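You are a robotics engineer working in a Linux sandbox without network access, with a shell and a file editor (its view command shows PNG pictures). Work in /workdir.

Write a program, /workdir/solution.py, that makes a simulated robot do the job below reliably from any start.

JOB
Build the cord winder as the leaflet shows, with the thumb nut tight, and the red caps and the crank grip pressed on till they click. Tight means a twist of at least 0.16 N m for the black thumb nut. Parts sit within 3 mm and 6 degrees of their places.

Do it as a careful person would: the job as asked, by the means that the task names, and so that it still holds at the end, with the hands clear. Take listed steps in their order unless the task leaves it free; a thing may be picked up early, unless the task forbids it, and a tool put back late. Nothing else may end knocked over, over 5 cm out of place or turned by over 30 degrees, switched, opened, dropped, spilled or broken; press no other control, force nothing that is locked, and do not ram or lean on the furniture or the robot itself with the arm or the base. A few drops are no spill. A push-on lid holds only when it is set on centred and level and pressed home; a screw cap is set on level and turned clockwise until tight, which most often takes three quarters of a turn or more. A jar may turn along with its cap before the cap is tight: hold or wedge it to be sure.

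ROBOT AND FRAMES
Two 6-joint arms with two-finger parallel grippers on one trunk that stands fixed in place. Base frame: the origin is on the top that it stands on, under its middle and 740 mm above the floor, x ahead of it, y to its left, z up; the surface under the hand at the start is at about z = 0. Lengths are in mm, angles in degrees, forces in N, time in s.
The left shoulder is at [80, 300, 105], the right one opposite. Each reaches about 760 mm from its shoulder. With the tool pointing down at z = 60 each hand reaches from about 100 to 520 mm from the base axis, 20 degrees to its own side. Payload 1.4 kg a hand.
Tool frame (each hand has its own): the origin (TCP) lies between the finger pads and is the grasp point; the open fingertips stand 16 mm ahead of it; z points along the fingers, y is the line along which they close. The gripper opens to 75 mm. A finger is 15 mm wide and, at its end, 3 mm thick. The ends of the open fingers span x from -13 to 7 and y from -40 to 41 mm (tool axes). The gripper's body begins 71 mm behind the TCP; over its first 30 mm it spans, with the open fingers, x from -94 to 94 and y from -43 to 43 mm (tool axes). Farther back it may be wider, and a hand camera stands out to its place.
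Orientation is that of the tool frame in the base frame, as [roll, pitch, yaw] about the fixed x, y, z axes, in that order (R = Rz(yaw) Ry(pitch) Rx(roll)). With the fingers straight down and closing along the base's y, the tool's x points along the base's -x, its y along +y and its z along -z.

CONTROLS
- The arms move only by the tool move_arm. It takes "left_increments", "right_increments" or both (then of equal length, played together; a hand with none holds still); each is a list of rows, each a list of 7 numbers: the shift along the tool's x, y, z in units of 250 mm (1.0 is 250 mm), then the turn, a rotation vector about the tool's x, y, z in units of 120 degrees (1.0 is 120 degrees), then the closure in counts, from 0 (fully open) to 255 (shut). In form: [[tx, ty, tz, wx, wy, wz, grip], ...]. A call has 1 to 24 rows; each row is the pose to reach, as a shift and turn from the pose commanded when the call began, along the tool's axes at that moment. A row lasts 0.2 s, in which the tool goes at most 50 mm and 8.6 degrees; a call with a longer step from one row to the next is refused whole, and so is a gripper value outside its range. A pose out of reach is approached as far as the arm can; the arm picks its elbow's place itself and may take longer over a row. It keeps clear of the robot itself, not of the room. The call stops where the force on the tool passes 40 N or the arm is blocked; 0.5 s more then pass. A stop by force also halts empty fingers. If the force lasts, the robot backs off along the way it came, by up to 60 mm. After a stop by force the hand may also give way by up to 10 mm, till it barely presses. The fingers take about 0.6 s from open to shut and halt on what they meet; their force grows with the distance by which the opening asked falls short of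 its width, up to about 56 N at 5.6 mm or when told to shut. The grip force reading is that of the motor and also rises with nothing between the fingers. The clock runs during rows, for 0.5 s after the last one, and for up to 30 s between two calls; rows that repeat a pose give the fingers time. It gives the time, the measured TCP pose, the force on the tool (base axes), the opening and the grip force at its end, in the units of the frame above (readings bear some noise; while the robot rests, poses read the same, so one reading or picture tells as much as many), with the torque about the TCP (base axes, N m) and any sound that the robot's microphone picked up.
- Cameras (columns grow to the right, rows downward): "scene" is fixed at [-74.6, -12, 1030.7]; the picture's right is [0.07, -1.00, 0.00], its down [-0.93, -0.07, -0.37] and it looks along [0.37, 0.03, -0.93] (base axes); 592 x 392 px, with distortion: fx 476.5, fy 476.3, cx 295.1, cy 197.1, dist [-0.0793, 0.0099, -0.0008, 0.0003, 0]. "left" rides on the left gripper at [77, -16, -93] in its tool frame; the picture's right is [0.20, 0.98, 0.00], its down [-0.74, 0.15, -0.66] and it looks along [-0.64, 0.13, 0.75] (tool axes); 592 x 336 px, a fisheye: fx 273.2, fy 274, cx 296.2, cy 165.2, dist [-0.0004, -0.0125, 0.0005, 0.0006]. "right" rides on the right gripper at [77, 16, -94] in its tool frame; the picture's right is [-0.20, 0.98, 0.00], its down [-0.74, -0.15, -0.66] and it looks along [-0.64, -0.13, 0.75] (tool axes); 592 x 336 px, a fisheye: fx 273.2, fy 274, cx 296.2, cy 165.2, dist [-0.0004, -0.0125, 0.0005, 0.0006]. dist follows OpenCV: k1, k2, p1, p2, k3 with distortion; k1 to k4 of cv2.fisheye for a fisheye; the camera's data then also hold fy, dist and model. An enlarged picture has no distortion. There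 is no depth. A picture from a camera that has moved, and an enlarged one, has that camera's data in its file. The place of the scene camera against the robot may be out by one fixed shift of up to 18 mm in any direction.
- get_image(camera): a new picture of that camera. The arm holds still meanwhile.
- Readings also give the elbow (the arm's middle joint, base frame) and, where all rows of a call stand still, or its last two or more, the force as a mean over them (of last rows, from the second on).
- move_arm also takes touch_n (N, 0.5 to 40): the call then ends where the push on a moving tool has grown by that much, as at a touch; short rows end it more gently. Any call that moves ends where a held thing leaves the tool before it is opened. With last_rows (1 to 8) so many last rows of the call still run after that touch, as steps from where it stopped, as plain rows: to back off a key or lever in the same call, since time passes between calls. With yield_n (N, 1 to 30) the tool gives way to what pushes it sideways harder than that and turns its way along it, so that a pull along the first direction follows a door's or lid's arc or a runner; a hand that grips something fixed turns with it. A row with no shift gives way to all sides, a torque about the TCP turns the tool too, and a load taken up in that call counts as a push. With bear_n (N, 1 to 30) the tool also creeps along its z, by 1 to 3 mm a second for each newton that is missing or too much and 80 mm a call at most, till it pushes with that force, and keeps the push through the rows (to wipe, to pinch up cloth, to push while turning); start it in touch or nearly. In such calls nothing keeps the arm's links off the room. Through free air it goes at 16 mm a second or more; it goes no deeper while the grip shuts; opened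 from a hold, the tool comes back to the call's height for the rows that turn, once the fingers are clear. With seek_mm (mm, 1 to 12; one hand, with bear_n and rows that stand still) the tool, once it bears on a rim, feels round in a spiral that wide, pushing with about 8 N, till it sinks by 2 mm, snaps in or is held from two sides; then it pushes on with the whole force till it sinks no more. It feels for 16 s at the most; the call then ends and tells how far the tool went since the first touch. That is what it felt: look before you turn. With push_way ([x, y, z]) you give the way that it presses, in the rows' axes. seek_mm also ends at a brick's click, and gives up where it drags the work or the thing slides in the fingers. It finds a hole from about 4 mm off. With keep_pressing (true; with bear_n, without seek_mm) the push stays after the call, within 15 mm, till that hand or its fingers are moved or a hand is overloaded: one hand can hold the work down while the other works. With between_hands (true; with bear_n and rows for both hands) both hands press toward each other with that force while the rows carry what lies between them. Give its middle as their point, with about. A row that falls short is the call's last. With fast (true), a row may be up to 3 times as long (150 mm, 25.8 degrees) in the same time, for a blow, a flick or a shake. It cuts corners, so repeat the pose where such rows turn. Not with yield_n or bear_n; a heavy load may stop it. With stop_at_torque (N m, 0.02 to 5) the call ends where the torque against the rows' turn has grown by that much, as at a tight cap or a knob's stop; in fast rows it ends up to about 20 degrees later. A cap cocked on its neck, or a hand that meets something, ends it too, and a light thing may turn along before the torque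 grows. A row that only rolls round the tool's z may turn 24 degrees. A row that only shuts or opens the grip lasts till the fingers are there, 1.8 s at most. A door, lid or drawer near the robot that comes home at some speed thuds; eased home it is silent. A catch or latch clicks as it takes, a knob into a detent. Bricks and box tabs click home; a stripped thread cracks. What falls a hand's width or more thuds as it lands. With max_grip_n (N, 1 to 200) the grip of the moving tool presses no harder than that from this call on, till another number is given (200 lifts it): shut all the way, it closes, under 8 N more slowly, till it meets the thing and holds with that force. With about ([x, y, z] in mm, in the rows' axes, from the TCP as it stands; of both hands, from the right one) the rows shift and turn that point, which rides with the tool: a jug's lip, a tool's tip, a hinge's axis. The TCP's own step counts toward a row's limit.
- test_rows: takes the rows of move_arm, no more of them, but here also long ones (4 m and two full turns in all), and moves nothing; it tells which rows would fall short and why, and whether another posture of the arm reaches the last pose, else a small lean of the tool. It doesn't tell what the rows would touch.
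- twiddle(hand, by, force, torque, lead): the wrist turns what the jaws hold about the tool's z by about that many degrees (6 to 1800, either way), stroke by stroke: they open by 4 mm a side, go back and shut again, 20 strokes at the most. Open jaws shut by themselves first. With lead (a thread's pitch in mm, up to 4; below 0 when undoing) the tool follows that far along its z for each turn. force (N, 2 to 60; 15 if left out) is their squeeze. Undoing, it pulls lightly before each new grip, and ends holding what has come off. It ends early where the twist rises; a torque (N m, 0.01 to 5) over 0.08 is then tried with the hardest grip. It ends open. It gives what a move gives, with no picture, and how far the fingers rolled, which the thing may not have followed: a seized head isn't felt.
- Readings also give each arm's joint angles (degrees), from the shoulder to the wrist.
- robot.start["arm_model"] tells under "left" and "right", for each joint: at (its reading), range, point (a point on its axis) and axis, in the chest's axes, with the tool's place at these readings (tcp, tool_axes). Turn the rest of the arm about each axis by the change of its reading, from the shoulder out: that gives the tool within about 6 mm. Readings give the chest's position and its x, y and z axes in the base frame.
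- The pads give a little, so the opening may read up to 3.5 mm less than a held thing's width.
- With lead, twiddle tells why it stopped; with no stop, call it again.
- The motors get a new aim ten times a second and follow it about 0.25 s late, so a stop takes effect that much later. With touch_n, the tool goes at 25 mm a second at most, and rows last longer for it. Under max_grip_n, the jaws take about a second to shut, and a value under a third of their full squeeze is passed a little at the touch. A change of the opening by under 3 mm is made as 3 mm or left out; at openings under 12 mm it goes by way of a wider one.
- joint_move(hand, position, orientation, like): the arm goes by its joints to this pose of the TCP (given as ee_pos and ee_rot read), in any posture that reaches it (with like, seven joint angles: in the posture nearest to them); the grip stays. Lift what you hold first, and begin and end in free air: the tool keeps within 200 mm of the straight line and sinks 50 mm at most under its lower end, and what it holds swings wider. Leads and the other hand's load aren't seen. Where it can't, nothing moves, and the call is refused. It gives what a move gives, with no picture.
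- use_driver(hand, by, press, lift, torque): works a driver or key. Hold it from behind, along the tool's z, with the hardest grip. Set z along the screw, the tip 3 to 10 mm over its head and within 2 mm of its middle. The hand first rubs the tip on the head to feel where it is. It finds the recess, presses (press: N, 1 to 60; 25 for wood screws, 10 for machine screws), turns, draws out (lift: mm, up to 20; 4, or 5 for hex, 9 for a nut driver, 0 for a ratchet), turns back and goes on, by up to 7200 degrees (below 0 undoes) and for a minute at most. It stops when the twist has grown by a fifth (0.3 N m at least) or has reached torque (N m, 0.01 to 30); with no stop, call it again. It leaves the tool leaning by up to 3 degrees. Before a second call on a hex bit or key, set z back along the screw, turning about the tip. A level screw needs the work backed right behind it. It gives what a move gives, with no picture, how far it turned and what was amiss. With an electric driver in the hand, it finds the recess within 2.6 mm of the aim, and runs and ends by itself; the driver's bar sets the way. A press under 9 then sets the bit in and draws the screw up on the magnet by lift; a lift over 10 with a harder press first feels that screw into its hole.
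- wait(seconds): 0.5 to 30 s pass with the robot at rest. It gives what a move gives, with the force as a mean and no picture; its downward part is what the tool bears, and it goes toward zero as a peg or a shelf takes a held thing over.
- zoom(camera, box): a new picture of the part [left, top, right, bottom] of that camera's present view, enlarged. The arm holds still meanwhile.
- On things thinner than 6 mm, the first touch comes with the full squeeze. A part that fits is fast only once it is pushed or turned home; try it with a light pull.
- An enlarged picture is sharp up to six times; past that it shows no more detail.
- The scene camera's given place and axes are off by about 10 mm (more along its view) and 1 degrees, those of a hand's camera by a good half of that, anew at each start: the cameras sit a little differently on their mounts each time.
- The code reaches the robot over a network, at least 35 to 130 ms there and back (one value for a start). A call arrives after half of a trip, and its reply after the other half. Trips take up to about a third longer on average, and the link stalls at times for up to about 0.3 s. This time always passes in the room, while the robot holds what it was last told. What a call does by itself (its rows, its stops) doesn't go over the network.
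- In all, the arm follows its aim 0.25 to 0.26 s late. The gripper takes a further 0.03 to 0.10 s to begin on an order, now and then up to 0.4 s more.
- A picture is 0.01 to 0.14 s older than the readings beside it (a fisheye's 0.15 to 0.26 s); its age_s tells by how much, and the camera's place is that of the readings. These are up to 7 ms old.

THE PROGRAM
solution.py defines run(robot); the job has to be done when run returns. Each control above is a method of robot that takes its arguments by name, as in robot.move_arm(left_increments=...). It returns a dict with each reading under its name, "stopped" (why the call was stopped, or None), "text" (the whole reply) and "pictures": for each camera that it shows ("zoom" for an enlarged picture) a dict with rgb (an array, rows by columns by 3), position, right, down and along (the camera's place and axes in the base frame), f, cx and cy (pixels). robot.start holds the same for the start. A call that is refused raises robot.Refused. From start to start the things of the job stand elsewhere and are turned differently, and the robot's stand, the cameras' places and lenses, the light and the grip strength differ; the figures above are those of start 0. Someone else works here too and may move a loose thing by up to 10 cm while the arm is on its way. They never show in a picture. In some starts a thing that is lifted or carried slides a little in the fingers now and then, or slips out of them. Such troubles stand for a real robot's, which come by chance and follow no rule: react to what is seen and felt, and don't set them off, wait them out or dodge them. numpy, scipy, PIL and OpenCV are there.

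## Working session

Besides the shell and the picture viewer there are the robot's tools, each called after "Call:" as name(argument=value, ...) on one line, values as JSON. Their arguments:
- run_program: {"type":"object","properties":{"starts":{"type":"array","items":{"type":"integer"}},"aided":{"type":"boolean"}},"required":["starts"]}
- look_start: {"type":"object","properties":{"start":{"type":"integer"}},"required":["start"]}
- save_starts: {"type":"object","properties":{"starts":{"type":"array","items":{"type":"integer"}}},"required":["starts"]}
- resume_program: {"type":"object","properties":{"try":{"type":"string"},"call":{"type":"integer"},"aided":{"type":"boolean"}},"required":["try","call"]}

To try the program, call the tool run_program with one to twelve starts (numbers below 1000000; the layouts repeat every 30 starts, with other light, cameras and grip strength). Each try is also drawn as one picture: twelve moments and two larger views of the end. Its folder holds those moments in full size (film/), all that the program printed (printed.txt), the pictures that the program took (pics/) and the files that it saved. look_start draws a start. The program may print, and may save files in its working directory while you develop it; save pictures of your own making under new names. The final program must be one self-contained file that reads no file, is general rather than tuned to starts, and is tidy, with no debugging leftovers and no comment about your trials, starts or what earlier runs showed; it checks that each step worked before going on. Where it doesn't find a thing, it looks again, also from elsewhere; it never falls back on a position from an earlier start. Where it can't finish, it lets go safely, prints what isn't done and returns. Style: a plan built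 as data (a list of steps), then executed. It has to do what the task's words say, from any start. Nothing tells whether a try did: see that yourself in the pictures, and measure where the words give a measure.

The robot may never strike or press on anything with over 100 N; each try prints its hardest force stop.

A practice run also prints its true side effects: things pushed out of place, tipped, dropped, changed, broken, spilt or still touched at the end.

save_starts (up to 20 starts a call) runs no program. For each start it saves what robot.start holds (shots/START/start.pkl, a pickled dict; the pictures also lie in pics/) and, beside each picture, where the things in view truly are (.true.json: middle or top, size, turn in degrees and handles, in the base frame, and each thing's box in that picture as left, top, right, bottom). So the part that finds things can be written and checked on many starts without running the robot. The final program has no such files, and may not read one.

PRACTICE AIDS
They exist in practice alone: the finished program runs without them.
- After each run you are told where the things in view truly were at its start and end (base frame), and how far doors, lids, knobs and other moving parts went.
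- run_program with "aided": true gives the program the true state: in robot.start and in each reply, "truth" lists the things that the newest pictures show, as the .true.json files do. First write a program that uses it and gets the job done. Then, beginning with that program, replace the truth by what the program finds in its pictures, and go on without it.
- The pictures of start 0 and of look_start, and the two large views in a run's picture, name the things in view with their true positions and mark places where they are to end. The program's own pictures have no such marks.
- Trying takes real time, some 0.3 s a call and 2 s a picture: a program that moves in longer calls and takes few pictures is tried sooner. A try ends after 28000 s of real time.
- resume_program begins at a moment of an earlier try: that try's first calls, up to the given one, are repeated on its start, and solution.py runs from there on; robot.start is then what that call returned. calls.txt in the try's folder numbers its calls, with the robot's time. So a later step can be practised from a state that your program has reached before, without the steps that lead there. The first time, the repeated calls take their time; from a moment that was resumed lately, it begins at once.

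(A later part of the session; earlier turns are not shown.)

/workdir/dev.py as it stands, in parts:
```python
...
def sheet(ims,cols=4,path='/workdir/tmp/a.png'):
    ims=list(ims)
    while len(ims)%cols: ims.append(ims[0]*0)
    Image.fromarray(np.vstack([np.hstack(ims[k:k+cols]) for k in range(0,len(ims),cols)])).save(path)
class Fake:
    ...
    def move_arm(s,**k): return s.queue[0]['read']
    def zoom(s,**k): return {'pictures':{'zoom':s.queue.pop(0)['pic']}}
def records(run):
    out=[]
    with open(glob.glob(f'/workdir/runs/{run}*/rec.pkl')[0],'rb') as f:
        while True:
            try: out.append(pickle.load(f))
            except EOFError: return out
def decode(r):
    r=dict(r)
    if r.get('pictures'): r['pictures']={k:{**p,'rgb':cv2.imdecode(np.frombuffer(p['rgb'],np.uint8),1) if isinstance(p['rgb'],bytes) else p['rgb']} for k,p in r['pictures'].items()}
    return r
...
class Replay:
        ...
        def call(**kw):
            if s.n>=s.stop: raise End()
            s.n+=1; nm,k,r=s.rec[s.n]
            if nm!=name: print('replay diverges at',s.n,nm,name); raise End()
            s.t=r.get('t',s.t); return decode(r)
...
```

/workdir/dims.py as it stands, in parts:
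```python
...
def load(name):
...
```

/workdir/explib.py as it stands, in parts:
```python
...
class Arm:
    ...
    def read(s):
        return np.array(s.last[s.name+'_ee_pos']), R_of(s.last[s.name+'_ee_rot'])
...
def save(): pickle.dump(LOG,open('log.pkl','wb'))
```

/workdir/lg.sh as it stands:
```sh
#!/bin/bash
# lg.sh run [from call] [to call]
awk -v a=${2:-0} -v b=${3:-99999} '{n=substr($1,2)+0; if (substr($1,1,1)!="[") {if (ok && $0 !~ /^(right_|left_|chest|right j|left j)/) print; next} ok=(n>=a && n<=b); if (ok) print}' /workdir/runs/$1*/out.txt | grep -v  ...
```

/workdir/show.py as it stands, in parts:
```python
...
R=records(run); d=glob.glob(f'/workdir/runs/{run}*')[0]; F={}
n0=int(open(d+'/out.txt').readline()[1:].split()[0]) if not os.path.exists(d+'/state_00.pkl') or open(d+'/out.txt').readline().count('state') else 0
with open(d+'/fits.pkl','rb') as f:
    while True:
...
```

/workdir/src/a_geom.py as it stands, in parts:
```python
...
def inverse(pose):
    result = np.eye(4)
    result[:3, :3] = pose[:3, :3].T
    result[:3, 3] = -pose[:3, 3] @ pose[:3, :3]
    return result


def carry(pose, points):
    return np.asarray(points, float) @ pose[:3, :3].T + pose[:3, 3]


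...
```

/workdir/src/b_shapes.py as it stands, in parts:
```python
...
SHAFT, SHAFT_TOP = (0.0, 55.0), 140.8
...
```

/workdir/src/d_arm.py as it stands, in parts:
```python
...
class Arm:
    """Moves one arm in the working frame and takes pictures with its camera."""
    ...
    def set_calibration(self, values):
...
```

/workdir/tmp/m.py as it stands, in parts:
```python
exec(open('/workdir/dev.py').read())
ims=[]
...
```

```bash
cd /workdir; for s in 0 3 4; do echo == $s; ./lg.sh 024_start$s | grep -v '^ ' | awk '/STEP black/{f=1} f' | grep -v 'held\|fixture\|sight' | cut -c1-150; done
```

```text
== 0
[427 523] STEP black thumb nut right [116.84 -56.43] tilt 20 bearings 55 47 rating -0.4
[436 538] closed 33.0 [ 0.52 -0.85  0.82]
[442 545] miss [ 3.62 -0.35] gap 4.6
[444 547] miss [-1.14 -0.32] gap 5.4
[446 550] miss [ 0.73 -0.44] gap 6.9
[448 552] miss [ 0.11 -0.18] gap 6.5
[449 554] PLUNGE black thumb nut 140.8 [ 0.25  0.49 -6.24] F [-1.8, 0.4, 0.4]  
[450 555] lowered to seat+4.6: +8.1 [0.74 1.53] F [3.4, 3.1, 3.5] w 33.0 
[452 558] stroke 27 70.0 -70.0
[456 569] turned 140 by 140 True [0.05, -0.04, 0.07] 34.2 
[461 584] turned 279 by 140 True [-0.09, 0.05, 0.12] 33.5 
[466 598] turned 419 by 140 True [-0.01, 0.0, 0.08] 34.3 
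[471 612] turned 559 by 140 True [-0.1, -0.03, 0.05] 34.0 
[476 626] turned 698 by 140 True [0.16, -0.11, 0.09] 33.7 
[481 640] turned 838 by 140 True [0.1, 0.04, 0.14] 34.5 
[486 653] turned 978 by 140 True [0.01, -0.03, 0.06] 34.2 
[491 668] turned 1117 by 140 True [-0.21, 0.08, 0.07] 33.7 
[496 683] turned 1257 by 140 True [-0.08, 0.09, 0.1] 34.3 
[501 698] turned 1397 by 140 True [-0.11, 0.08, 0.05] 33.7 
[506 711] turned 1536 by 139 True [0.0, -0.09, 0.06] 33.8 
[511 725] turned 1675 by 140 True [-0.03, 0.0, 0.07] 34.2 
[516 740] turned 1815 by 139 True [-0.08, 0.06, 0.05] 33.5 
[521 754] turned 1955 by 140 True [-0.12, 0.08, 0.06] 34.3 
[526 768] turned 2094 by 140 True [-0.14, 0.05, 0.05] 34.2 
[531 780] STOPPED stopped in row 9 (right hand): the torque grew by the amount asked; the commanded pose is now the measured one 33.5  [ -2.52  52.39 
[531 780] turned 2151 by 57 False [0.08, 0.02, -0.12] 33.5 
[536 786] STOPPED stopped in row 5 (right hand): the torque grew by the amount asked; the commanded pose is now the measured one 33.5  [ -3.   51.7 14
[536 786] turned 2157 by 6 False [0.0, -0.01, -0.08] 33.5 
[540 790] SEATED black thumb nut q 0.60 [ 0.34  0.26 -0.29] [ 0.24 -0.34 -0.36]
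[540 790] state 15 saved at call 540
[540 790] STEP green crank grip right [174.02 -31.8 ] tilt 20 bearings 25 54 rating 0.0
[549 801] closed 20.9 [-0.51 -0.05 -2.97]
[556 812] miss [ 0.36 -0.92] gap 5.5
[558 814] miss [ 0.37 -0.86] gap 5.1
[560 816] miss [ 0.2  -0.04] gap 5.1
[561 819] PLUNGE green crank grip 26.5 [ 0.62 -0.04 -9.64] F [-1.0, -1.8, -0.5]  
[562 820] lowered to seat-5.0: -0.4 [0.48 0.92] F [2.3, 2.0, 4.5] w 20.9 
[563 822] lowered to seat-13.0: -1.9 [0.95 3.18] F [1.0, 2.9, 9.0] w 20.9 
[564 823] lowered to seat-20.0: -2.2 [0.84 3.72] F [-1.2, 0.6, 10.7] w 20.9 
[565 824] lowered to seat-26.0: -3.0 [0.92 4.79] F [-0.8, 0.4, 13.6] w 20.9 
[566 826] lowered to seat-32.0: -3.0 [1.06 6.21] F [-3.2, -3.1, 14.5] w 20.9 
[567 828] lowered to seat-38.0: -3.6 [1.95 8.51] F [-4.7, -3.6, 14.9] w 20.9 
[568 831] lowered to seat-44.0: -3.8 [ 2.56 11.77] F [-5.8, -3.3, 19.6] w 20.9 
[568 831] TROUBLE the green crank grip doesn't click
[568 831] Traceback (most recent call last):
<run_path>.Trouble: the green crank grip doesn't click

During handling of the above exception, another exception occurred:

Traceback (most recent call last):

[568 831] real time 909.3039724826813
== 3
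[453 576] STEP black thumb nut right [155.49 -40.8 ] tilt 20 bearings 45 48 rating -0.2
[462 592] closed 33.3 [-1.03 -1.22  0.3 ]
[468 600] miss [ 1.37 -1.3 ] gap 3.3
[470 603] miss [-0.23 -0.85] gap 2.2
[472 605] miss [ 0.06 -0.01] gap 1.9
[473 608] PLUNGE black thumb nut 140.8 [ 1.14  0.85 -6.94] F [-0.8, -0.4, 1.3]  
[474 609] lowered to seat+4.6: +7.6 [0.87 1.52] F [3.8, 3.1, 3.9] w 33.3 
[476 611] stroke 27 70.0 -70.0
[480 623] turned 140 by 140 True [-0.1, 0.1, 0.07] 34.0 
[485 637] turned 280 by 140 True [0.05, -0.03, 0.11] 33.7 
[490 652] turned 420 by 140 True [0.07, 0.02, 0.04] 34.3 
[495 667] turned 560 by 140 True [0.08, 0.03, -0.01] 33.7 
[500 682] turned 700 by 140 True [-0.07, 0.12, 0.11] 33.7 
[505 697] turned 840 by 140 True [-0.04, -0.04, 0.01] 34.3 
[510 713] turned 980 by 140 True [0.26, 0.01, 0.08] 33.7 
[515 727] turned 1120 by 140 True [-0.02, 0.12, 0.06] 34.0 
[520 742] turned 1260 by 140 True [0.05, 0.03, 0.04] 34.0 
[525 758] turned 1400 by 140 True [0.04, 0.04, 0.06] 33.7 
[530 774] turned 1540 by 140 True [0.23, -0.09, 0.04] 34.0 
[535 789] turned 1680 by 140 True [0.3, -0.11, 0.03] 34.0 
[540 805] turned 1820 by 140 True [-0.06, 0.01, 0.04] 33.7 
[545 821] turned 1960 by 140 True [0.11, -0.17, 0.05] 34.0 
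[550 837] turned 2100 by 140 True [0.17, 0.12, 0.12] 34.0 
[555 849] STOPPED stopped in row 8 (right hand): the torque grew by the amount asked; the commanded pose is now the measured one 33.7  [ -1.42  51.99 
[555 849] turned 2150 by 50 False [0.0, 0.05, -0.06] 33.7 
[560 856] STOPPED stopped in row 4 (right hand): the torque grew by the amount asked; the commanded pose is now the measured one 33.0  [ -2.71  50.87 
[560 856] turned 2155 by 5 False [-0.1, 0.34, 0.03] 33.0 
[564 860] SEATED black thumb nut q 0.62 [ 0.52  0.61 -0.58] [ 0.47 -0.29 -1.85]
[564 860] state 15 saved at call 564
[564 860] STEP green crank grip right [174.61  29.37] tilt 20 bearings 41 54 rating -0.0
[571 870] closed 20.8 [ 0.22  0.48 -0.46]
[577 880] miss [-1.19 -0.16] gap 4.8
[579 882] miss [ 0.19 -0.3 ] gap 7.5
[580 885] PLUNGE green crank grip 26.5 [-0.03 -0.12 -6.52] F [-0.7, 0.2, 1.0]  
[581 886] lowered to seat-5.0: +0.5 [-0.12  1.29] F [1.0, 1.4, 3.7] w 20.8 
[582 888] lowered to seat-13.0: -0.5 [0.22 2.85] F [1.4, 1.2, 9.6] w 20.8 
[583 889] lowered to seat-20.0: -1.2 [0.62 4.14] F [0.1, 0.0, 10.0] w 20.8 
[584 890] lowered to seat-26.0: -1.6 [0.69 4.84] F [-1.4, -0.6, 12.8] w 20.8 
[585 892] lowered to seat-32.0: -2.0 [0.79 6.19] F [-1.9, -0.8, 18.1] w 20.8 
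[586 895] lowered to seat-38.0: -2.3 [1.64 6.9 ] F [-3.1, -3.8, 17.2] w 20.8 
[587 898] lowered to seat-44.0: -2.8 [2.29 9.45] F [-3.7, -2.8, 20.1] w 20.8 
[587 898] TROUBLE the green crank grip doesn't click
[587 898] Traceback (most recent call last):
<run_path>.Trouble: the green crank grip doesn't click

During handling of the above exception, another exception occurred:

Traceback (most recent call last):

[587 898] real time 951.5839293003082
== 4
[423 535] STEP black thumb nut right [127.86 -41.01] tilt 20 bearings 56 47 rating -0.4
[432 546] closed 33.6 [0.82 0.2  1.71]
[438 554] miss [ 0.46 -0.18] gap 4.3
[439 557] PLUNGE black thumb nut 140.8 [ 0.47  0.22 -6.79] F [-0.7, -2.7, 0.9]  
[440 558] lowered to seat+4.6: +7.7 [0.78 0.65] F [4.0, 3.2, 3.2] w 33.6 
[442 560] stroke 27 70.0 -70.0
[446 572] turned 140 by 140 True [0.12, -0.04, 0.04] 33.6 
[451 588] turned 280 by 140 True [-0.06, -0.02, 0.1] 34.2 
[456 604] turned 420 by 140 True [0.32, -0.06, -0.01] 33.8 
[461 619] turned 561 by 140 True [-0.04, 0.02, 0.09] 33.6 
[466 635] turned 701 by 140 True [0.11, -0.03, 0.09] 34.0 
[471 650] turned 841 by 140 True [0.24, -0.03, 0.04] 34.0 
[476 666] turned 981 by 140 True [0.15, 0.01, 0.05] 33.6 
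[481 681] turned 1121 by 140 True [0.06, 0.04, 0.08] 34.0 
[486 697] turned 1261 by 140 True [0.21, -0.05, 0.03] 34.0 
[491 713] turned 1401 by 140 True [0.08, -0.01, 0.07] 33.6 
[496 728] turned 1541 by 140 True [0.14, -0.07, 0.07] 34.2 
[501 743] turned 1681 by 140 True [0.08, 0.02, 0.09] 33.8 
[506 759] turned 1821 by 140 True [0.02, -0.09, 0.1] 33.6 
[511 774] turned 1961 by 140 True [-0.01, -0.04, 0.06] 34.0 
[516 789] turned 2101 by 140 True [0.08, -0.08, 0.08] 33.8 
[521 802] STOPPED stopped in row 8 (right hand): the torque grew by the amount asked; the commanded pose is now the measured one 33.6  [ -0.79  52.24 
[521 802] turned 2146 by 45 False [0.05, 0.02, -0.14] 33.6 
[526 809] STOPPED stopped in row 6 (right hand): the torque grew by the amount asked; the commanded pose is now the measured one 33.2  [ -2.16  50.86 
[526 809] turned 2154 by 7 False [-0.04, 0.03, -0.12] 33.2 
[530 813] SEATED black thumb nut q 0.61 [ 0.55  0.51 -0.55] [ 0.39 -0.32  0.01]
[530 813] state 15 saved at call 530
[530 813] STEP green crank grip right [ 133.75 -124.31] tilt 20 bearings 16 54 rating 0.0
[539 824] closed 20.8 [ 1.08  0.1  -0.34]
[545 834] miss [-0.13  0.31] gap 4.5
[546 836] PLUNGE green crank grip 26.5 [ 0.63  0.96 -7.84] F [-0.4, 0.6, 1.1]  
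[547 838] lowered to seat-5.0: +0.1 [1.09 1.43] F [1.2, 1.8, 2.6] w 20.8 
[548 840] lowered to seat-13.0: -1.1 [1.1  2.64] F [-0.3, 0.7, 6.8] w 20.8 
[549 841] lowered to seat-20.0: -1.7 [1.58 4.33] F [-0.2, 0.4, 10.6] w 20.8 
[550 842] lowered to seat-26.0: -2.1 [1.78 5.81] F [-0.9, 0.1, 13.2] w 20.8 
[551 844] lowered to seat-32.0: -2.6 [2.01 7.41] F [-1.7, -2.1, 13.3] w 20.8 
[552 846] lowered to seat-38.0: -3.7 [3.38 8.81] F [-3.6, -2.6, 16.0] w 20.8 snap
[556 851] SEATED green crank grip q 0.03 [-0.06  0.07 -0.18] [ 0.05  0.04 -0.01]
[558 857] real time 888.7108490467072
```

```bash
cd /workdir && for s in 2 7 1 9 6 8; do echo == $s; ./lg.sh 024_start$s | grep -v '^ ' | awk '/STEP/{buf=""} {buf=buf"\n"$0} /TROUBLE.*(winder|post)/{print buf; exit}' | grep -v 'sight' | cut -c1-170 | tail -${N:-22}; done
```

```text
== 2

[186 210] STEP orange disc right [-83.1  286.28] tilt 27 bearings 435 49 rating -0.3
[197 230] closed 29.0 [ 0.04  0.79 -1.16]
[199 231] held q 0.39 (13, 4) change [ 0.99 -0.18 -1.45] [0.02 0.92 0.64] at [ 9.97 -0.39 25.22] lean 2.2 w 29.0
[201 236] held q 0.40 (0, 0.5) change [ 0.85  0.18 -0.47] [0.01 1.42 0.08] at [10.81 -0.21 24.75] lean 2.8 w 29.0
[201 236] fixture q 0.32 n 14 [0.24 0.   0.17] [-0.01 -0.02  0.02]
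[201 236] TROUBLE the right camera doesn't show the winder where it should be
== 7

[173 208] STEP orange disc left [-102.44  280.09] tilt 20 bearings 282 -49 rating -1.3
[180 217] closed 29.0 [-0.18 -0.59  0.35]
[182 219] held q 0.69 (13, 4) change [-0.18 -0.37  0.18] [ 0.04  0.22 -0.07] at [ 6.83 -0.12 28.95] lean 0.9 w 29.0
[184 224] held q 0.65 (0, 0.5) change [-0.07 -0.02 -0.13] [-0.    0.21 -0.01] at [ 6.76 -0.13 28.82] lean 1.2 w 29.0
[184 224] fixture q 0.00 n 0 [0. 0. 0.] [0. 0. 0.]
[184 224] TROUBLE the left camera doesn't show the winder where it should be
== 1
[363 427] held q 0.87 (0, 0.5) change [-0.07  0.05  0.31] [ 0.05  0.57 -0.08] at [12.26 -0.04 44.8 ] lean 1.9 w 19.0
[363 427] fixture q 0.58 n 667 [-0.21  0.79  0.49] [ 0.22 -0.11  0.8 ] reel q 0.66 [ 0.7   0.13 -0.37] [-0.16  0.16 -0.64]
[363 427] miss [0.77 1.16] gap 3.3
[365 429] held q 0.94 (0, 0.5) change [-0.01 -0.01  0.  ] [ 0.02 -0.   -0.05] at [12.25 -0.05 44.81] lean 2.1 w 19.0
[365 429] fixture q 0.43 n 671 [-0.46 -0.07  0.38] [-0.09  0.07 -0.16] reel q 0.64 [ 0.43 -0.22 -0.42] [ 0.16 -0.13  0.25]
[365 429] miss [-0.99  0.  ] gap 3.0
[367 431] held q 0.88 (0, 0.5) change [ 0.02 -0.01  0.04] [-0.02  0.11 -0.04] at [12.27 -0.06 44.84] lean 1.8 w 19.0
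[367 431] fixture q 0.57 n 674 [-0.96  0.11  0.73] [ 0.13 -0.06  0.36] reel q 0.66 [ 0.84 -0.02 -0.64] [-0.21  0.08 -0.5 ]
[367 431] miss [1.01 0.22] gap 3.1
[369 433] held q 0.93 (0, 0.5) change [-0.04  0.01  0.11] [ 0.04  0.29 -0.06] at [12.23 -0.06 44.95] lean 2.2 w 19.0
[369 433] fixture q 0.58 n 677 [-0.44  0.67  0.56] [ 0.14 -0.09  0.62] reel q 0.59 [ 0.56  0.09 -0.29] [-0.13  0.13 -0.5 ]
[369 433] miss [1.55 0.32] gap 2.7
[371 435] held q 0.90 (0, 0.5) change [-0.04  0.03  0.03] [-0.04 -0.09 -0.02] at [12.18 -0.02 44.98] lean 2.5 w 19.0
[371 435] fixture q 0.57 n 682 [-0.21 -0.12  0.31] [ 0.06 -0.16  0.46] reel q 0.67 [ 0.74  0.14 -0.34] [-0.13  0.13 -0.68]
[371 435] miss [-1.06  0.82] gap 3.0
[373 437] held q 0.93 (0, 0.5) change [0.04 0.06 0.01] [-0.05  0.09 -0.01] at [12.22  0.04 44.99] lean 2.5 w 19.0
[373 437] fixture q 0.56 n 694 [ 0.31 -0.13  0.36] [ 0.09 -0.43  0.69] reel q 0.66 [ 0.74  0.08 -0.39] [-0.14  0.12 -0.62]
[373 437] miss [-1.38  0.93] gap 3.7
[374 440] PLUNGE blue peg 6 23.5 [ 0.12  1.61 -3.89] F [-3.0, 2.4, 0.6] BLOCKED 
[376 441] held q 0.92 (0, 0.5) change [ 0.12 -0.05 -0.47] [-0.11 -0.86  0.03] at [12.34 -0.01 44.52] lean 0.6 w 19.0
[376 441] fixture q 0.34 n 678 [-1.29  1.29  0.17] [0.06 0.86 0.99]
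[376 441] TROUBLE the left camera doesn't show the winder where it should be
== 9

[331 419] STEP blue peg 6 left [184.87 146.23] tilt 20 bearings -25 -45 rating 0.0
[338 429] closed 18.7 [ 1.78 -1.51  1.33]
[340 430] held q 0.93 (0, 2.5) change [-0.55 -0.31 -1.71] [0.25 0.95 0.03] at [13.44  0.26 40.47] lean 0.4 w 19.0
[342 434] held q 0.89 (0, 0.5) change [ 0.1  -0.57  0.05] [ 0.32 -0.16 -0.14] at [13.54 -0.31 40.52] lean 0.8 w 19.0
[342 434] fixture q 0.73 n 651 [-1.94 -1.53  1.45] [-0.06 -0.22 -0.13] reel q 0.73 [-0.05  0.22  0.19] [-0.11  0.3  -0.42]
[344 436] held q 0.93 (0, 0.5) change [ 0.01  0.25 -0.18] [-0.13  0.1   0.01] at [13.55 -0.06 40.34] lean 0.7 w 19.0
[344 436] fixture q 0.66 n 670 [0.14 0.25 0.32] [ 0.22 -0.03  0.38] reel q 0.61 [ 0.22  0.03 -0.12] [-0.14  0.06 -0.24]
[344 436] miss [-1.36 -0.07] gap 3.6
[346 438] held q 0.91 (0, 0.5) change [-0.02  0.09  0.08] [-0.05  0.11 -0.04] at [13.52  0.03 40.42] lean 0.3 w 18.7
[346 438] fixture q 0.62 n 665 [-0.08  0.36  0.18] [0.19 0.02 0.2 ] reel q 0.62 [ 0.3  -0.   -0.23] [-0.2   0.02 -0.24]
[346 438] miss [ 0.99 -0.15] gap 2.9
[348 440] held q 0.93 (0, 0.5) change [ 0.01 -0.09  0.02] [ 0.06  0.16 -0.09] at [13.53 -0.06 40.44] lean 0.5 w 19.0
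[348 440] fixture q 0.61 n 668 [ 0.13  0.5  -0.11] [ 0.16 -0.11  0.32] reel q 0.59 [0.14 0.1  0.  ] [-0.12  0.14 -0.31]
[348 440] miss [1.49 0.18] gap 2.5
[350 442] held q 0.90 (0, 0.5) change [-0.04  0.08 -0.05] [-0.14 -0.28 -0.  ] at [13.5   0.02 40.4 ] lean 0.6 w 18.7
[350 442] fixture q 0.63 n 667 [-0.2   0.2  -0.16] [ 0.21 -0.18  0.39] reel q 0.62 [0.03 0.15 0.16] [-0.03  0.18 -0.29]
[350 442] miss [0.56 0.28] gap 0.4
[351 445] PLUNGE blue peg 6 23.5 [ 1.31  0.16 -5.97] F [-2.5, 2.1, -0.8]  
[352 446] lowered to seat-1.0: -0.4 [ 2.02 -0.58] F [2.9, -2.7, 0.8] w 19.0 
[356 450] fixture q 0.33 n 637 [ 0.82  0.11 -1.42] [-0.43 -0.29 -1.39]
[356 450] TROUBLE the left camera doesn't show the winder where it should be
== 6

[316 369] STEP blue peg 5 left [139.66 187.47] tilt 20 bearings -23 -52 rating 0.0
[323 378] closed 18.9 [0.43 0.25 0.14]
[325 379] held q 0.60 (13, 4) change [-0.6   0.85 -0.7 ] [-0.17 -1.46  0.07] at [11.12  0.51 41.05] lean 0.7 w 18.9
[327 385] held q 0.80 (0, 0.5) change [ 1.3  -0.45 -2.63] [ 0.3   1.79 -0.12] at [12.42  0.06 38.42] lean 2.2 w 18.9
[327 385] fixture q 0.67 n 548 [-1.13 -1.11  0.17] [-0.02 -0.08 -0.01] reel q 0.84 [-0.12  0.09  0.34] [-0.06  0.2   0.61]
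[329 386] held q 0.83 (0, 0.5) change [ 0.13  0.04 -0.55] [-0.05 -0.53 -0.01] at [12.55  0.1  37.87] lean 0.1 w 18.9
[329 386] fixture q 0.63 n 771 [ 0.22  0.01 -0.04] [ 0.1  -0.17 -0.06] reel q 0.78 [-0.05  0.    0.06] [-0.06  0.06  0.03]
[329 386] miss [-1.05  0.09] gap 5.8
[331 388] held q 0.83 (0, 0.5) change [ 0.06 -0.03 -0.29] [-0.05 -0.57 -0.01] at [12.61  0.06 37.58] lean 0.5 w 18.9
[331 388] fixture q 0.65 n 764 [ 0.3   0.36 -0.08] [0.07 0.02 0.03] reel q 0.79 [-0.04 -0.    0.07] [-0.08  0.04  0.04]
[331 388] miss [-1.35  0.02] gap 5.1
[333 390] held q 0.84 (0, 0.5) change [ 0.04  0.02 -0.15] [-0.08 -0.19  0.03] at [12.64  0.08 37.43] lean 1.1 w 18.9
[333 390] fixture q 0.64 n 788 [ 0.28  0.11 -0.06] [ 0.11 -0.04  0.02] reel q 0.79 [-0.03 -0.02  0.04] [-0.1   0.03 -0.02]
[333 390] miss [ 0.1  -0.04] gap 5.4
[334 393] PLUNGE blue peg 5 23.5 [-0.65  0.41 -6.33] F [-1.5, 1.0, 1.2]  
[335 394] lowered to seat-1.0: +6.2 [-0.08 -0.6 ] F [2.0, -3.4, 5.0] w 18.9 
[336 395] lowered to seat-6.0: +4.8 [ 0.65 -0.36] F [-0.4, 0.2, 7.9] w 18.9 
[337 396] lowered to seat-14.0: +4.1 [ 0.4 -0.5] F [-1.4, 1.7, 11.8] w 18.9 
[337 396] TROUBLE the blue peg 5 sticks on its post
== 8
[320 390] PLUNGE blue peg 4 23.5 [-1.34 -2.42 -3.29] F [-3.3, 2.3, -0.9] BLOCKED 
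[322 391] held q 0.78 (0, 0.5) change [ 0.02 -0.01  0.11] [ 0.08  0.47 -0.02] at [11.47  0.01 43.51] lean 0.8 w 18.7
[322 391] fixture q 0.59 n 526 [ 0.48 -0.41 -0.02] [-0.07 -0.44 -0.27] reel q 0.68 [-0.53  0.22  0.85] [ 0.07  0.2  -1.45]
[322 391] miss [-5.06  0.88] gap 3.2
[324 393] held q 0.77 (0, 0.5) change [-0.02  0.06 -0.12] [-0.11 -0.5   0.04] at [11.44  0.07 43.39] lean 0.8 w 18.7
[324 393] fixture q 0.65 n 512 [-0.69 -0.51 -0.54] [-0.12  0.09 -0.08] reel q 0.72 [-0.08 -0.03  0.2 ] [0.16 0.1  0.02]
[324 393] miss [-2.81 -0.16] gap 7.2
[326 395] held q 0.72 (0, 0.5) change [ 0.05 -0.   -0.21] [-0.08 -0.38  0.02] at [11.5   0.07 43.17] lean 1.9 w 18.7
[326 395] fixture q 0.56 n 523 [ 1.24 -0.96  0.04] [-0.19 -0.24  0.24] reel q 0.74 [0.13 0.14 0.08] [-0.07  0.14 -0.2 ]
[326 395] miss [-1.17  0.01] gap 7.8
[328 396] held q 0.86 (0, 0.5) change [-0.01  0.1  -0.06] [-0.13 -0.2   0.03] at [11.49  0.16 43.11] lean 2.2 w 18.7
[328 396] fixture q 0.67 n 505 [-0.62  1.22 -0.25] [ 0.21  0.13 -0.06] reel q 0.72 [-0.1  -0.04  0.1 ] [0.05 0.02 0.09]
[328 396] miss [ 1.78 -0.14] gap 7.8
[330 398] held q 0.73 (13, 4) change [-0.01 -0.08  0.1 ] [ 0.12  0.21 -0.06] at [11.47  0.08 43.22] lean 1.5 w 18.7
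[330 398] fixture q 0.66 n 510 [-1.42  0.56 -0.32] [ 0.12  0.13 -0.13] reel q 0.70 [-0.08 -0.04  0.08] [0.08 0.03 0.05]
[330 398] miss [-0.88 -0.11] gap 7.0
[331 401] PLUNGE blue peg 4 23.5 [ 2.74  0.85 -2.64] F [-4.9, 3.4, -1.8] BLOCKED 
[333 402] held q 0.77 (0, 0.5) change [-0.03 -0.12  0.25] [ 0.19  0.59 -0.08] at [11.44 -0.05 43.46] lean 0.4 w 18.7
[333 402] fixture q 0.64 n 532 [ 0.72 -1.01  0.27] [-0.01  0.04  0.29] reel q 0.72 [ 0.01 -0.16 -0.25] [-0.16 -0.15  0.34]
[333 402] miss [ 0.45 -0.22] gap 7.7
[334 405] PLUNGE blue peg 4 23.5 [ 0.59  0.26 -3.25] F [-3.1, 2.6, -0.8] BLOCKED 
[334 405] TROUBLE the blue peg 4 doesn't go onto its post
```

```bash
cd /workdir && cat > ms.py <<'E'
# ms.py size cols run:call[,call..] ...: chosen pictures of several runs with the last fits drawn in
exec(open('/workdir/dev.py').read())
size,cols=int(sys.argv[1]),int(sys.argv[2]); ims=[]
for spec in sys.argv[3:]:
    run,calls=spec.split(':'); R=records(run); d=glob.glob(f'/workdir/runs/{run}*')[0]; F={}
    n0=int(open(d+'/out.txt').readline()[1:].split()[0]) if not os.path.exists(d+'/state_00.pkl') or open(d+'/out.txt').readline().count('state') else 0
    with open(d+'/fits.pkl','rb') as f:
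        while True:
            try: n,px,m=pickle.load(f); F.setdefault(n,[]).append((px,m))
            except EOFError: break
    for n in map(int,calls.split(',')):
        im=list(decode(R[n-n0][2])['pictures'].values())[0]['rgb'].copy()
        if not os.environ.get('RAW'):
          for px,m in F.get(n,[])[-int(os.environ.get('K',3)):]:
            for u,k in zip(px,m): cv2.circle(im,tuple(np.round(u*16).astype(int)),16,(255,0,255) if k else (0,255,255),-1,cv2.LINE_AA,4)
        im=cv2.resize(im[::-1,::-1],(size,size),interpolation=cv2.INTER_AREA); cv2.putText(im,f'{run}:{n}',(4,16),0,.5,(255,255,0),1,cv2.LINE_AA); ims.append(im)
sheet(ims,min(cols,len(ims)))
E
python3 ms.py 600 3 024_start2:201 024_start7:184 024_start1:373,376 024_start6:333 024_start8:333
```

```text
(no output)
```

View /workdir/tmp/a.png

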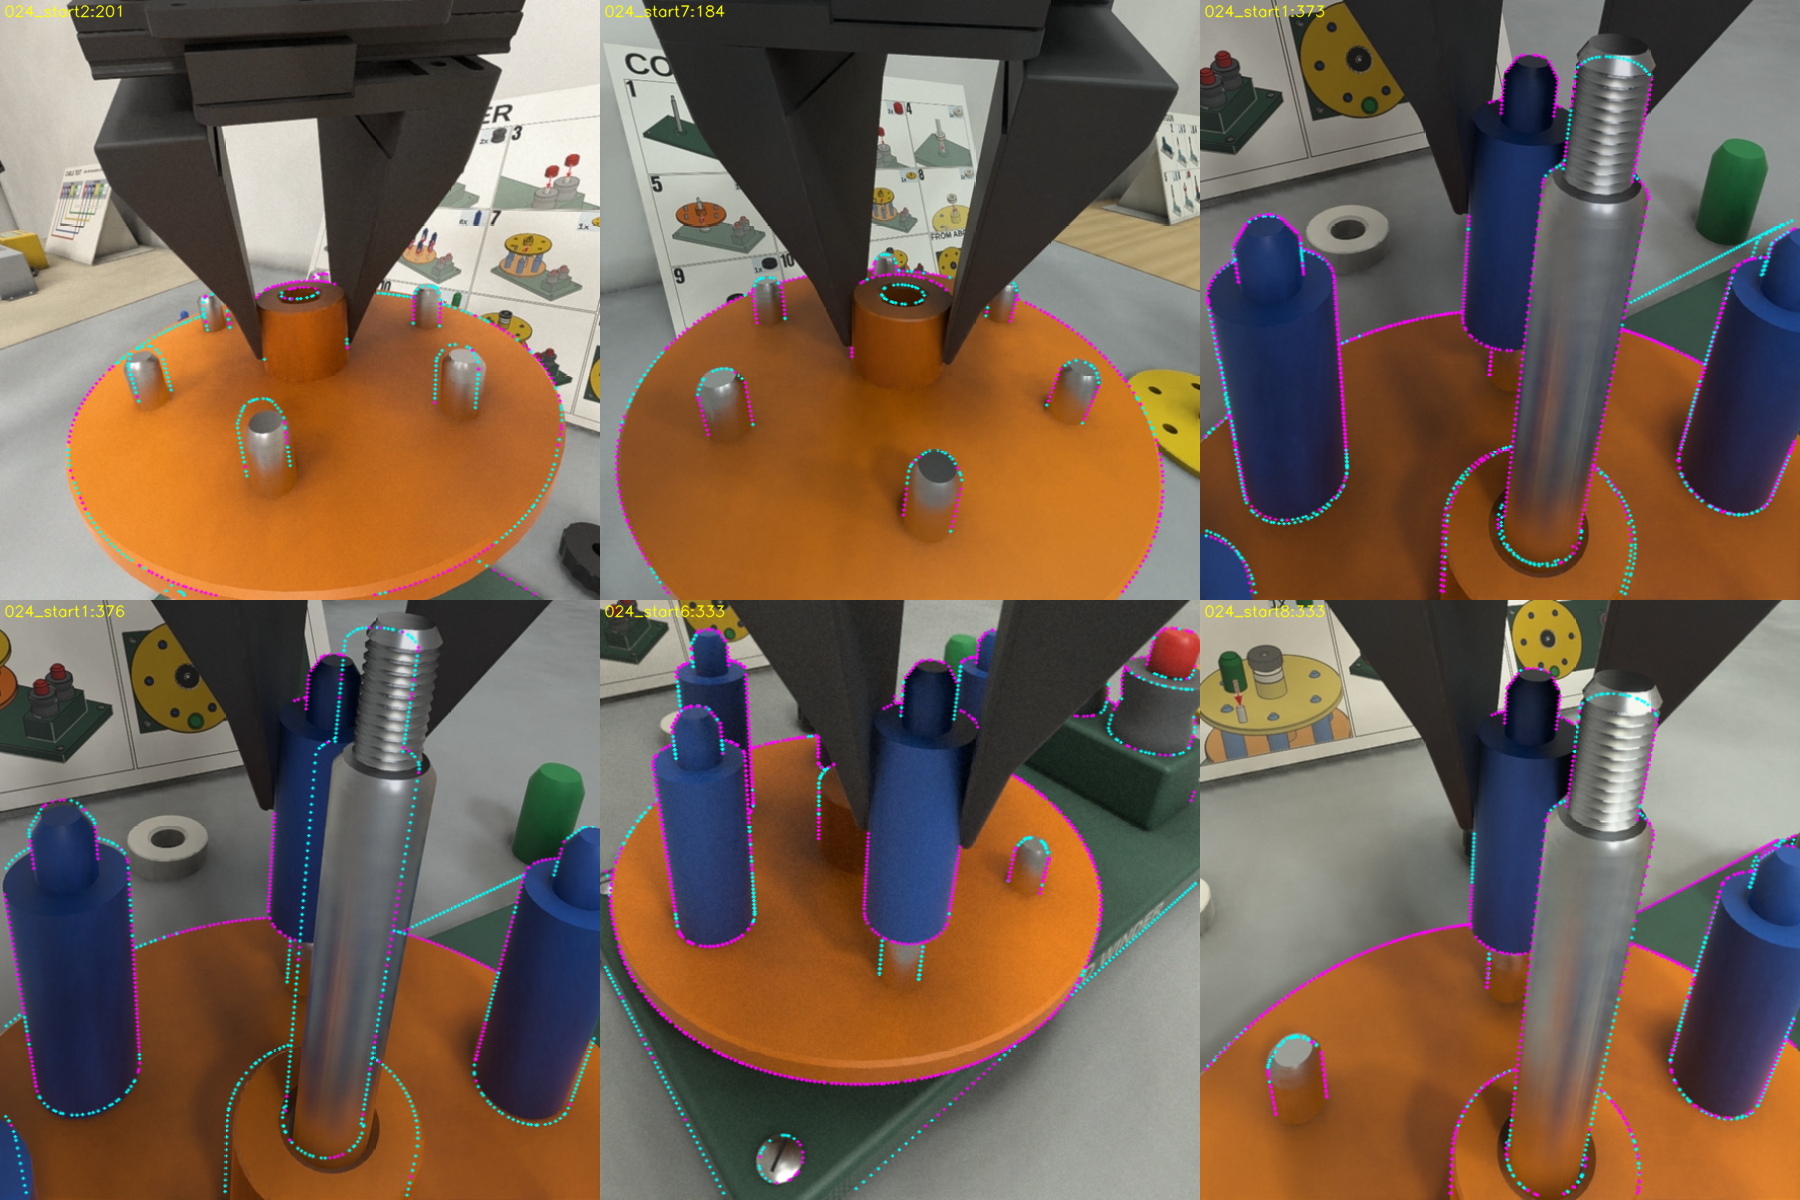

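```bash
cd /workdir && ls runs/024_start6/film; python3 -c "
from PIL import Image
im=Image.open('runs/024_start6/film.png'); print(im.size)
w,h=im.size; im.crop((0,int(h*0.55),w,h)).save('tmp/b.png')"; for s in 0 1 2 3 4 5 6 7 8 9; do ./lg.sh 024_start$s | grep -v '^ ' | awk -v s=$s '/STEP blue/{st=$6" tilt/b "$(NF-5)" "$(NF-2); b=$0} /held/{h=$0} /lowered/&&st{match(h,/at \[[^]]*\]/); print s, st, substr(h,RSTART,RLENGTH), $0} /STEP yellow/{st=""}' | cut -c1-130; done | awk '{ if ($0 !~ /seat-1.0: (-|\+0|\+1)/) print }'
```

```text
00_0s.png
01_24s.png
02_44s.png
03_71s.png
04_94s.png
05_119s.png
06_141s.png
07_180s.png
08_223s.png
09_278s.png
10_328s.png
11_397s.png
(1280, 1000)
1 2 tilt/b 20 -41 at [12.27  0.14 39.49] [271 314] lowered to seat-1.0: +2.1 [-0.46 -0.26] F [1.1, 0.3, 1.6] w 18.7 
3 6 tilt/b 20 -42 at [10.37  0.08 37.86] [341 430] lowered to seat-1.0: +3.0 [ 1.22 -1.16] F [2.4, -1.3, 1.6] w 18.8 
3 6 tilt/b 20 -42 at [10.37  0.08 37.86] [342 432] lowered to seat-6.0: +0.7 [ 1.62 -1.26] F [0.6, -0.2, 5.4] w 18.8 
4 6 tilt/b 20 -52 at [10.45  0.05 41.39] [359 451] lowered to seat-1.0: +2.5 [ 0.16 -0.57] F [1.5, -2.2, 1.4] w 18.9 
4 6 tilt/b 20 -52 at [10.45  0.05 41.39] [360 452] lowered to seat-6.0: +1.6 [ 0.04 -0.82] F [-0.6, 1.2, 5.9] w 18.9 
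6 5 tilt/b 20 -52 at [12.64  0.08 37.43] [335 394] lowered to seat-1.0: +6.2 [-0.08 -0.6 ] F [2.0, -3.4, 5.0] w 18.9 
6 5 tilt/b 20 -52 at [12.64  0.08 37.43] [336 395] lowered to seat-6.0: +4.8 [ 0.65 -0.36] F [-0.4, 0.2, 7.9] w 18.9 
6 5 tilt/b 20 -52 at [12.64  0.08 37.43] [337 396] lowered to seat-14.0: +4.1 [ 0.4 -0.5] F [-1.4, 1.7, 11.8] w 18.9 
8 1 tilt/b 20 -51 at [12.56 -0.04 41.18] [217 264] lowered to seat-1.0: +2.5 [ 0.44 -0.27] F [1.5, -1.8, 2.9] w 18.7 
```

View /workdir/tmp/b.png

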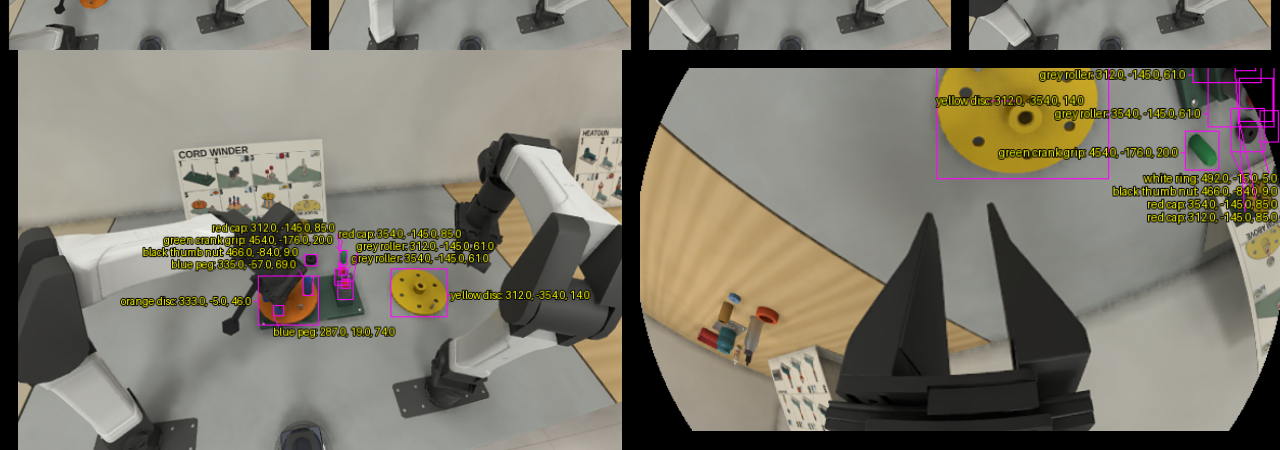

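```bash
cd /workdir && cat > tmp/m.py <<'E'
exec(open('/workdir/dev.py').read())
import re
rows=[]
for d in sorted(glob.glob('runs/02[34]_start*')):
    run=os.path.basename(d); L=open(d+'/out.txt').read().split('\n'); R=None; step=None
    for l in L:
        m=re.match(r'\[(\d+) \d+\] state (\d+)',l)
        if m: idx=int(m[2])
        if 'STEP' in l: step=l.split()[3:7]
        m=re.match(r'\[(\d+) \d+\] lowered to seat(\S+): (\S+) .*F \[.*, (\S+)\]',l)
        if m and step[0]=='blue':
            R=R or records(run); S=pickle.load(open(d+'/state_%02d.pkl'%idx,'rb')); name=step[3]; A=S['arms'][name=='right']
            class F: pass
            f=F(); f.start={**A['reply'],'pictures':{name:{**A['lens'],'rgb':np.full(A['lens']['rgb'],128,np.uint8)}}}
            a=Arm(f,name); a.set_calibration(A['calibration']); a.reply=R[int(m[1])][2]
            top=carry(inverse(a.tool),(*SHAFT,SHAFT_TOP))
            if top[0]<-45: rows.append((run,step[2],top,m[2],m[3],m[4]))
for r in sorted(rows,key=lambda r:r[2][0]): print(*r)
E
python3 tmp/m.py
```

```text
024_start3 6 [-69.91  15.57 -39.33] -6.0 +0.7 5.4
024_start1 3 [-68.75  19.16 -38.04] -1.0 -0.4 1.0
024_start3 6 [-68.41  15.6  -38.26] -1.0 +3.0 1.6
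024_start0 4 [-67.2   20.05 -37.52] -1.0 +1.2 3.4
024_start5 4 [-67.11  20.72 -37.28] -1.0 +0.0 1.9
024_start4 6 [-66.65  21.75 -37.92] -6.0 +1.6 5.9
024_start4 6 [-66.37  21.14 -37.22] -1.0 +2.5 1.4
024_start9 3 [-66.32  20.7  -37.49] -1.0 +1.6 2.5
024_start6 5 [-65.58  21.53 -37.61] -14.0 +4.1 11.8
024_start6 5 [-65.16  21.25 -37.09] -6.0 +4.8 7.9
024_start8 1 [-64.77  18.67 -36.98] -1.0 +2.5 2.9
023_start3 3 [-64.34  22.62 -37.48] -6.0 +2.3 7.6
024_start6 5 [-64.33  22.26 -36.2 ] -1.0 +6.2 5.0
023_start3 3 [-63.76  22.37 -36.54] -1.0 +3.7 2.4
024_start0 3 [-57.53 -34.89 -44.97] -1.0 -0.2 0.6
024_start6 4 [-55.82 -36.09 -43.95] -1.0 +0.6 1.6
024_start3 5 [-55.73 -34.48 -44.76] -1.0 +0.4 0.5
024_start5 3 [-55.5  -35.61 -44.55] -1.0 -0.3 1.0
024_start4 5 [-55.38 -38.43 -41.8 ] -1.0 -0.3 1.9
023_start3 2 [-54.14 -35.87 -41.52] -1.0 +0.2 1.5
024_start9 2 [-53.86 -37.41 -43.27] -1.0 -1.0 1.8
024_start1 2 [-53.46 -36.77 -42.7 ] -1.0 +2.1 1.6
```

```bash
cd /workdir && for s in 1 9 2; do ./lg.sh 024_start$s | grep -v '^ ' | grep -A5 'STEP orange' | cut -c1-150; done; echo; for s in 0 1 2 3 4 5 6 7 8 9; do ./lg.sh 024_start$s | grep -v '^ ' | awk -v s=$s '/STEP/{st=$4" "$5" "$6; n=0} /held/{n++; match($0,/change \[[^]]*\] \[[^]]*\]/); c=substr($0,RSTART+8,RLENGTH-8); gsub(/[][]/," ",c); split(c,a," "); q=$5; if (a[1]^2+a[3]^2>(n==1?12:4) || a[5]^2>9 || q<0.55) print s, st, n, $0}' | cut -c1-150; done; grep -h HEARD runs/024*/out.txt | sort | uniq -c
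```

```text
[186 215] STEP orange disc left [-70.74 254.16] tilt 27 bearings 342 -47 rating -0.4
[189 219] sight orange disc [1.32 1.75 0.86] merit 0.72 q 0.76
[191 221] sight orange disc [ 4.63 -2.83  0.89] merit 0.15 q 0.44
[191 221] TROUBLE the orange disc isn't where it was
[193 223] state 5 saved at call 193
[195 223] STEP orange disc left [-69.85 254.66] tilt 27 bearings -18 -47 rating -0.4
[198 226] sight orange disc [1.22 0.29 1.71] merit 0.68 q 0.77
[200 227] sight orange disc [ 0.36 -0.56  1.59] merit 0.62 q 0.75
[203 231] closed 28.8 [-0.26 -0.25  0.82]
[205 232] held q 0.75 (13, 4) change [ 0.15 -0.26 -0.24] [-0.09  0.47  0.23] at [ 8.94  0.09 28.7 ] lean 1.9 w 28.8
[207 237] held q 0.78 (0, 0.5) change [ 0.07 -0.05 -0.14] [0.03 0.09 0.  ] at [ 9.01  0.04 28.56] lean 1.4 w 28.8
[179 220] STEP orange disc left [-74.02 222.45] tilt 20 bearings 319 -47 rating -1.2
[182 224] sight orange disc [1.64 0.22 2.  ] merit 0.70 q 0.79
[184 226] sight orange disc [ 2.3  -1.23  1.4 ] merit 0.21 q 0.43
[184 226] TROUBLE the orange disc isn't where it was
[186 228] state 5 saved at call 186
[187 228] STEP orange disc left [-72.67 223.47] tilt 20 bearings -40 -47 rating -1.3
[190 231] sight orange disc [ 2.55 -2.22  0.62] merit 0.26 q 0.45
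[192 233] sight orange disc [-2.72  0.61  1.45] merit 0.68 q 0.78
[194 235] closed 28.9 [ 0.58 -0.35 -0.12]
[196 237] held q 0.76 (13, 4) change [-0.44  0.11  0.15] [0.07 0.45 0.15] at [ 6.53 -0.02 28.44] lean 1.3 w 28.9
[198 242] held q 0.75 (0, 0.5) change [ 0.06 -0.02 -0.09] [-0.04  0.09  0.11] at [ 6.6  -0.05 28.35] lean 1.0 w 28.9
[186 210] STEP orange disc right [-83.1  286.28] tilt 27 bearings 435 49 rating -0.3
[191 223] sight orange disc [-1.89 -1.61  2.83] merit 0.71 q 0.76
[193 225] sight orange disc [-0.18  2.77  1.98] merit 0.36 q 0.44
[197 230] closed 29.0 [ 0.04  0.79 -1.16]
[199 231] held q 0.39 (13, 4) change [ 0.99 -0.18 -1.45] [0.02 0.92 0.64] at [ 9.97 -0.39 25.22] lean 2.2 w 29.0
[201 236] held q 0.40 (0, 0.5) change [ 0.85  0.18 -0.47] [0.01 1.42 0.08] at [10.81 -0.21 24.75] lean 2.8 w 29.0

0 red cap 1 2 [115 132] held q 0.73 (0, 1) change [-0.4  -0.1   0.43] [-0.1  -3.05  0.02] at [ 3.32 -0.19 20.57] lean 3.1 w 16.8
0 lower white ring 2 [157 181] held q 0.73 (0, 0.5) change [ 1.36  0.04 -1.66] [ 0.13  2.81 -0.07] at [ 5.42  0.08 18.41] lean 2.9 w 28.7
0 lower white ring 4 [162 186] held q 0.51 (0, 0.5) change [ 0.34 -0.04 -0.39] [ 0.06  0.35 -0.01] at [ 6.32  0.24 17.01] lean 0.8 w 28.7
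0 lower white ring 5 [164 187] held q 0.51 (0, 0.5) change [ 0.1  -0.14 -0.08] [ 0.29  0.04 -0.14] at [ 6.42  0.1  16.93] lean 0.6 w 28.7
0 lower white ring 6 [167 191] held q 0.51 (0, 0.5) change [-0.09  0.12  0.01] [-0.16  0.18  0.07] at [ 6.33  0.23 16.94] lean 0.7 w 28.7
0 lower white ring 7 [170 195] held q 0.54 (0, 0.5) change [ 0.03 -0.01  0.05] [-0.2   0.17  0.1 ] at [ 6.35  0.21 16.99] lean 0.9 w 28.7
0 lower white ring 10 [177 202] held q 0.53 (0, 0.5) change [ 0.12 -0.04 -0.24] [ 0.31  0.32 -0.14] at [ 6.33  0.19 17.05] lean 1.2 w 28.7
0 lower white ring 12 [182 207] held q 0.53 (0, 0.5) change [ 0.09 -0.04 -0.18] [ 0.24  0.06 -0.1 ] at [ 6.36  0.25 16.95] lean 0.6 w 28.7
0 blue peg 3 1 [280 328] held q 0.93 (0, 2.5) change [ 0.78 -0.06 -3.42] [ 0.5   1.57 -0.08] at [12.14  0.16 38.81] lean 2.0 w 18.9
0 green crank grip 6 <run_path>.Trouble: still held
1 lower white ring 3 [167 195] held q 0.61 (13, 4) change [ 1.47 -0.08 -2.04] [-0.03  0.62  0.03] at [ 3.31 -0.18 16.56] lean 1.2 w 28.3
1 blue peg 6 11 <run_path>.Trouble: still held
2 orange disc right 1 [199 231] held q 0.39 (13, 4) change [ 0.99 -0.18 -1.45] [0.02 0.92 0.64] at [ 9.97 -0.39 25.22] lean 2.2 w 29.0
2 orange disc right 2 [201 236] held q 0.40 (0, 0.5) change [ 0.85  0.18 -0.47] [0.01 1.42 0.08] at [10.81 -0.21 24.75] lean 2.8 w 29.0
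2 orange disc right 3 <run_path>.Trouble: still held
3 upper white ring 5 [400 510] held q 0.53 (0, 0.5) change [ 0.05  0.07 -0.1 ] [-0.09  0.12  0.02] at [ 5.29 -0.04 16.47] lean 1.1 w 28.1
3 upper white ring 6 [402 512] held q 0.52 (0, 0.5) change [-0.11 -0.09  0.21] [ 0.39  0.09 -0.18] at [ 5.18 -0.13 16.68] lean 1.1 w 28.1
3 upper white ring 12 [417 531] held q 0.54 (0, 0.5) change [-0.04  0.05  0.04] [ 0.04  0.07 -0.02] at [ 5.16 -0.15 16.58] lean 0.7 w 28.1
3 green crank grip 5 <run_path>.Trouble: still held
4 lower white ring 6 [185 224] held q 0.53 (0, 0.5) change [ 0.04  0.06 -0.12] [-0.09  0.18  0.04] at [ 5.63 -0.12 17.43] lean 1.0 w 27.9
4 blue peg 1 1 [230 282] held q 0.63 (13, 4) change [-0.3   0.55 -3.42] [-0.66 -4.22  0.17] at [13.52  0.19 38.85] lean 4.3 w 18.9
4 blue peg 1 2 [232 288] held q 0.88 (0, 0.5) change [ 0.75 -0.33 -1.13] [ 0.81  3.09 -0.26] at [14.27 -0.14 37.72] lean 3.1 w 18.7
5 lower white ring 2 [168 207] held q 0.81 (0, 0.5) change [ 1.35 -0.23 -1.64] [ 0.06  2.55 -0.03] at [ 4.23 -0.18 17.36] lean 3.4 w 28.1
5 blue peg 6 2 [335 432] held q 0.90 (0, 0.5) change [ 1.42 -0.17 -2.59] [0.03 1.86 0.03] at [13.1  -0.03 39.24] lean 2.6 w 18.9
6 grey roller 2 2 [100 110] held q 0.77 (0, 0.5) change [ 0.84 -0.02  2.04] [-0.05 -0.44 -0.  ] at [ 9.48 -0.11 28.82] lean 0.2 w 32.2
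6 lower white ring 3 [183 205] held q 0.53 (13, 4) change [ 0.17 -0.07 -0.29] [ 0.13 -2.11 -0.07] at [ 4.34 -0.21 16.98] lean 1.8 w 28.3
6 lower white ring 4 [186 208] held q 0.54 (0, 0.5) change [-0.08  0.09  0.07] [-0.25 -0.06  0.09] at [ 4.26 -0.12 17.05] lean 0.2 w 28.3
6 blue peg 5 2 [327 385] held q 0.80 (0, 0.5) change [ 1.3  -0.45 -2.63] [ 0.3   1.79 -0.12] at [12.42  0.06 38.42] lean 2.2 w 18.9
6 blue peg 5 6 <run_path>.Trouble: still held
7 lower white ring 4 [165 198] held q 0.53 (0, 0.5) change [ 0.2   0.07 -0.35] [-0.3   0.02  0.14] at [ 4.6  -0.17 16.03] lean 1.0 w 28.3
7 orange disc left 3 <run_path>.Trouble: still held
8 lower white ring 4 [166 196] held q 0.51 (0, 0.5) change [-0.06 -0.13  0.14] [ 0.37 -0.08 -0.15] at [ 5.75 -0.2  15.14] lean 0.6 w 28.9
8 blue peg 4 28 <run_path>.Trouble: still held
9 lower white ring 2 [165 202] held q 0.80 (0, 0.5) change [ 1.45 -0.31 -1.79] [-0.03  2.42 -0.  ] at [ 4.66 -0.18 18.46] lean 3.0 w 28.6
9 lower white ring 5 [172 209] held q 0.54 (0, 0.5) change [ 0.03 -0.05  0.04] [ 0.03  0.04 -0.01] at [ 5.68 -0.34 16.97] lean 0.2 w 28.6
```

```bash
cd /workdir && K=2 python3 ms.py 600 3 024_start0:157,162 024_start9:184,190 024_start1:191 024_start2:199
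```

```text
(no output)
```

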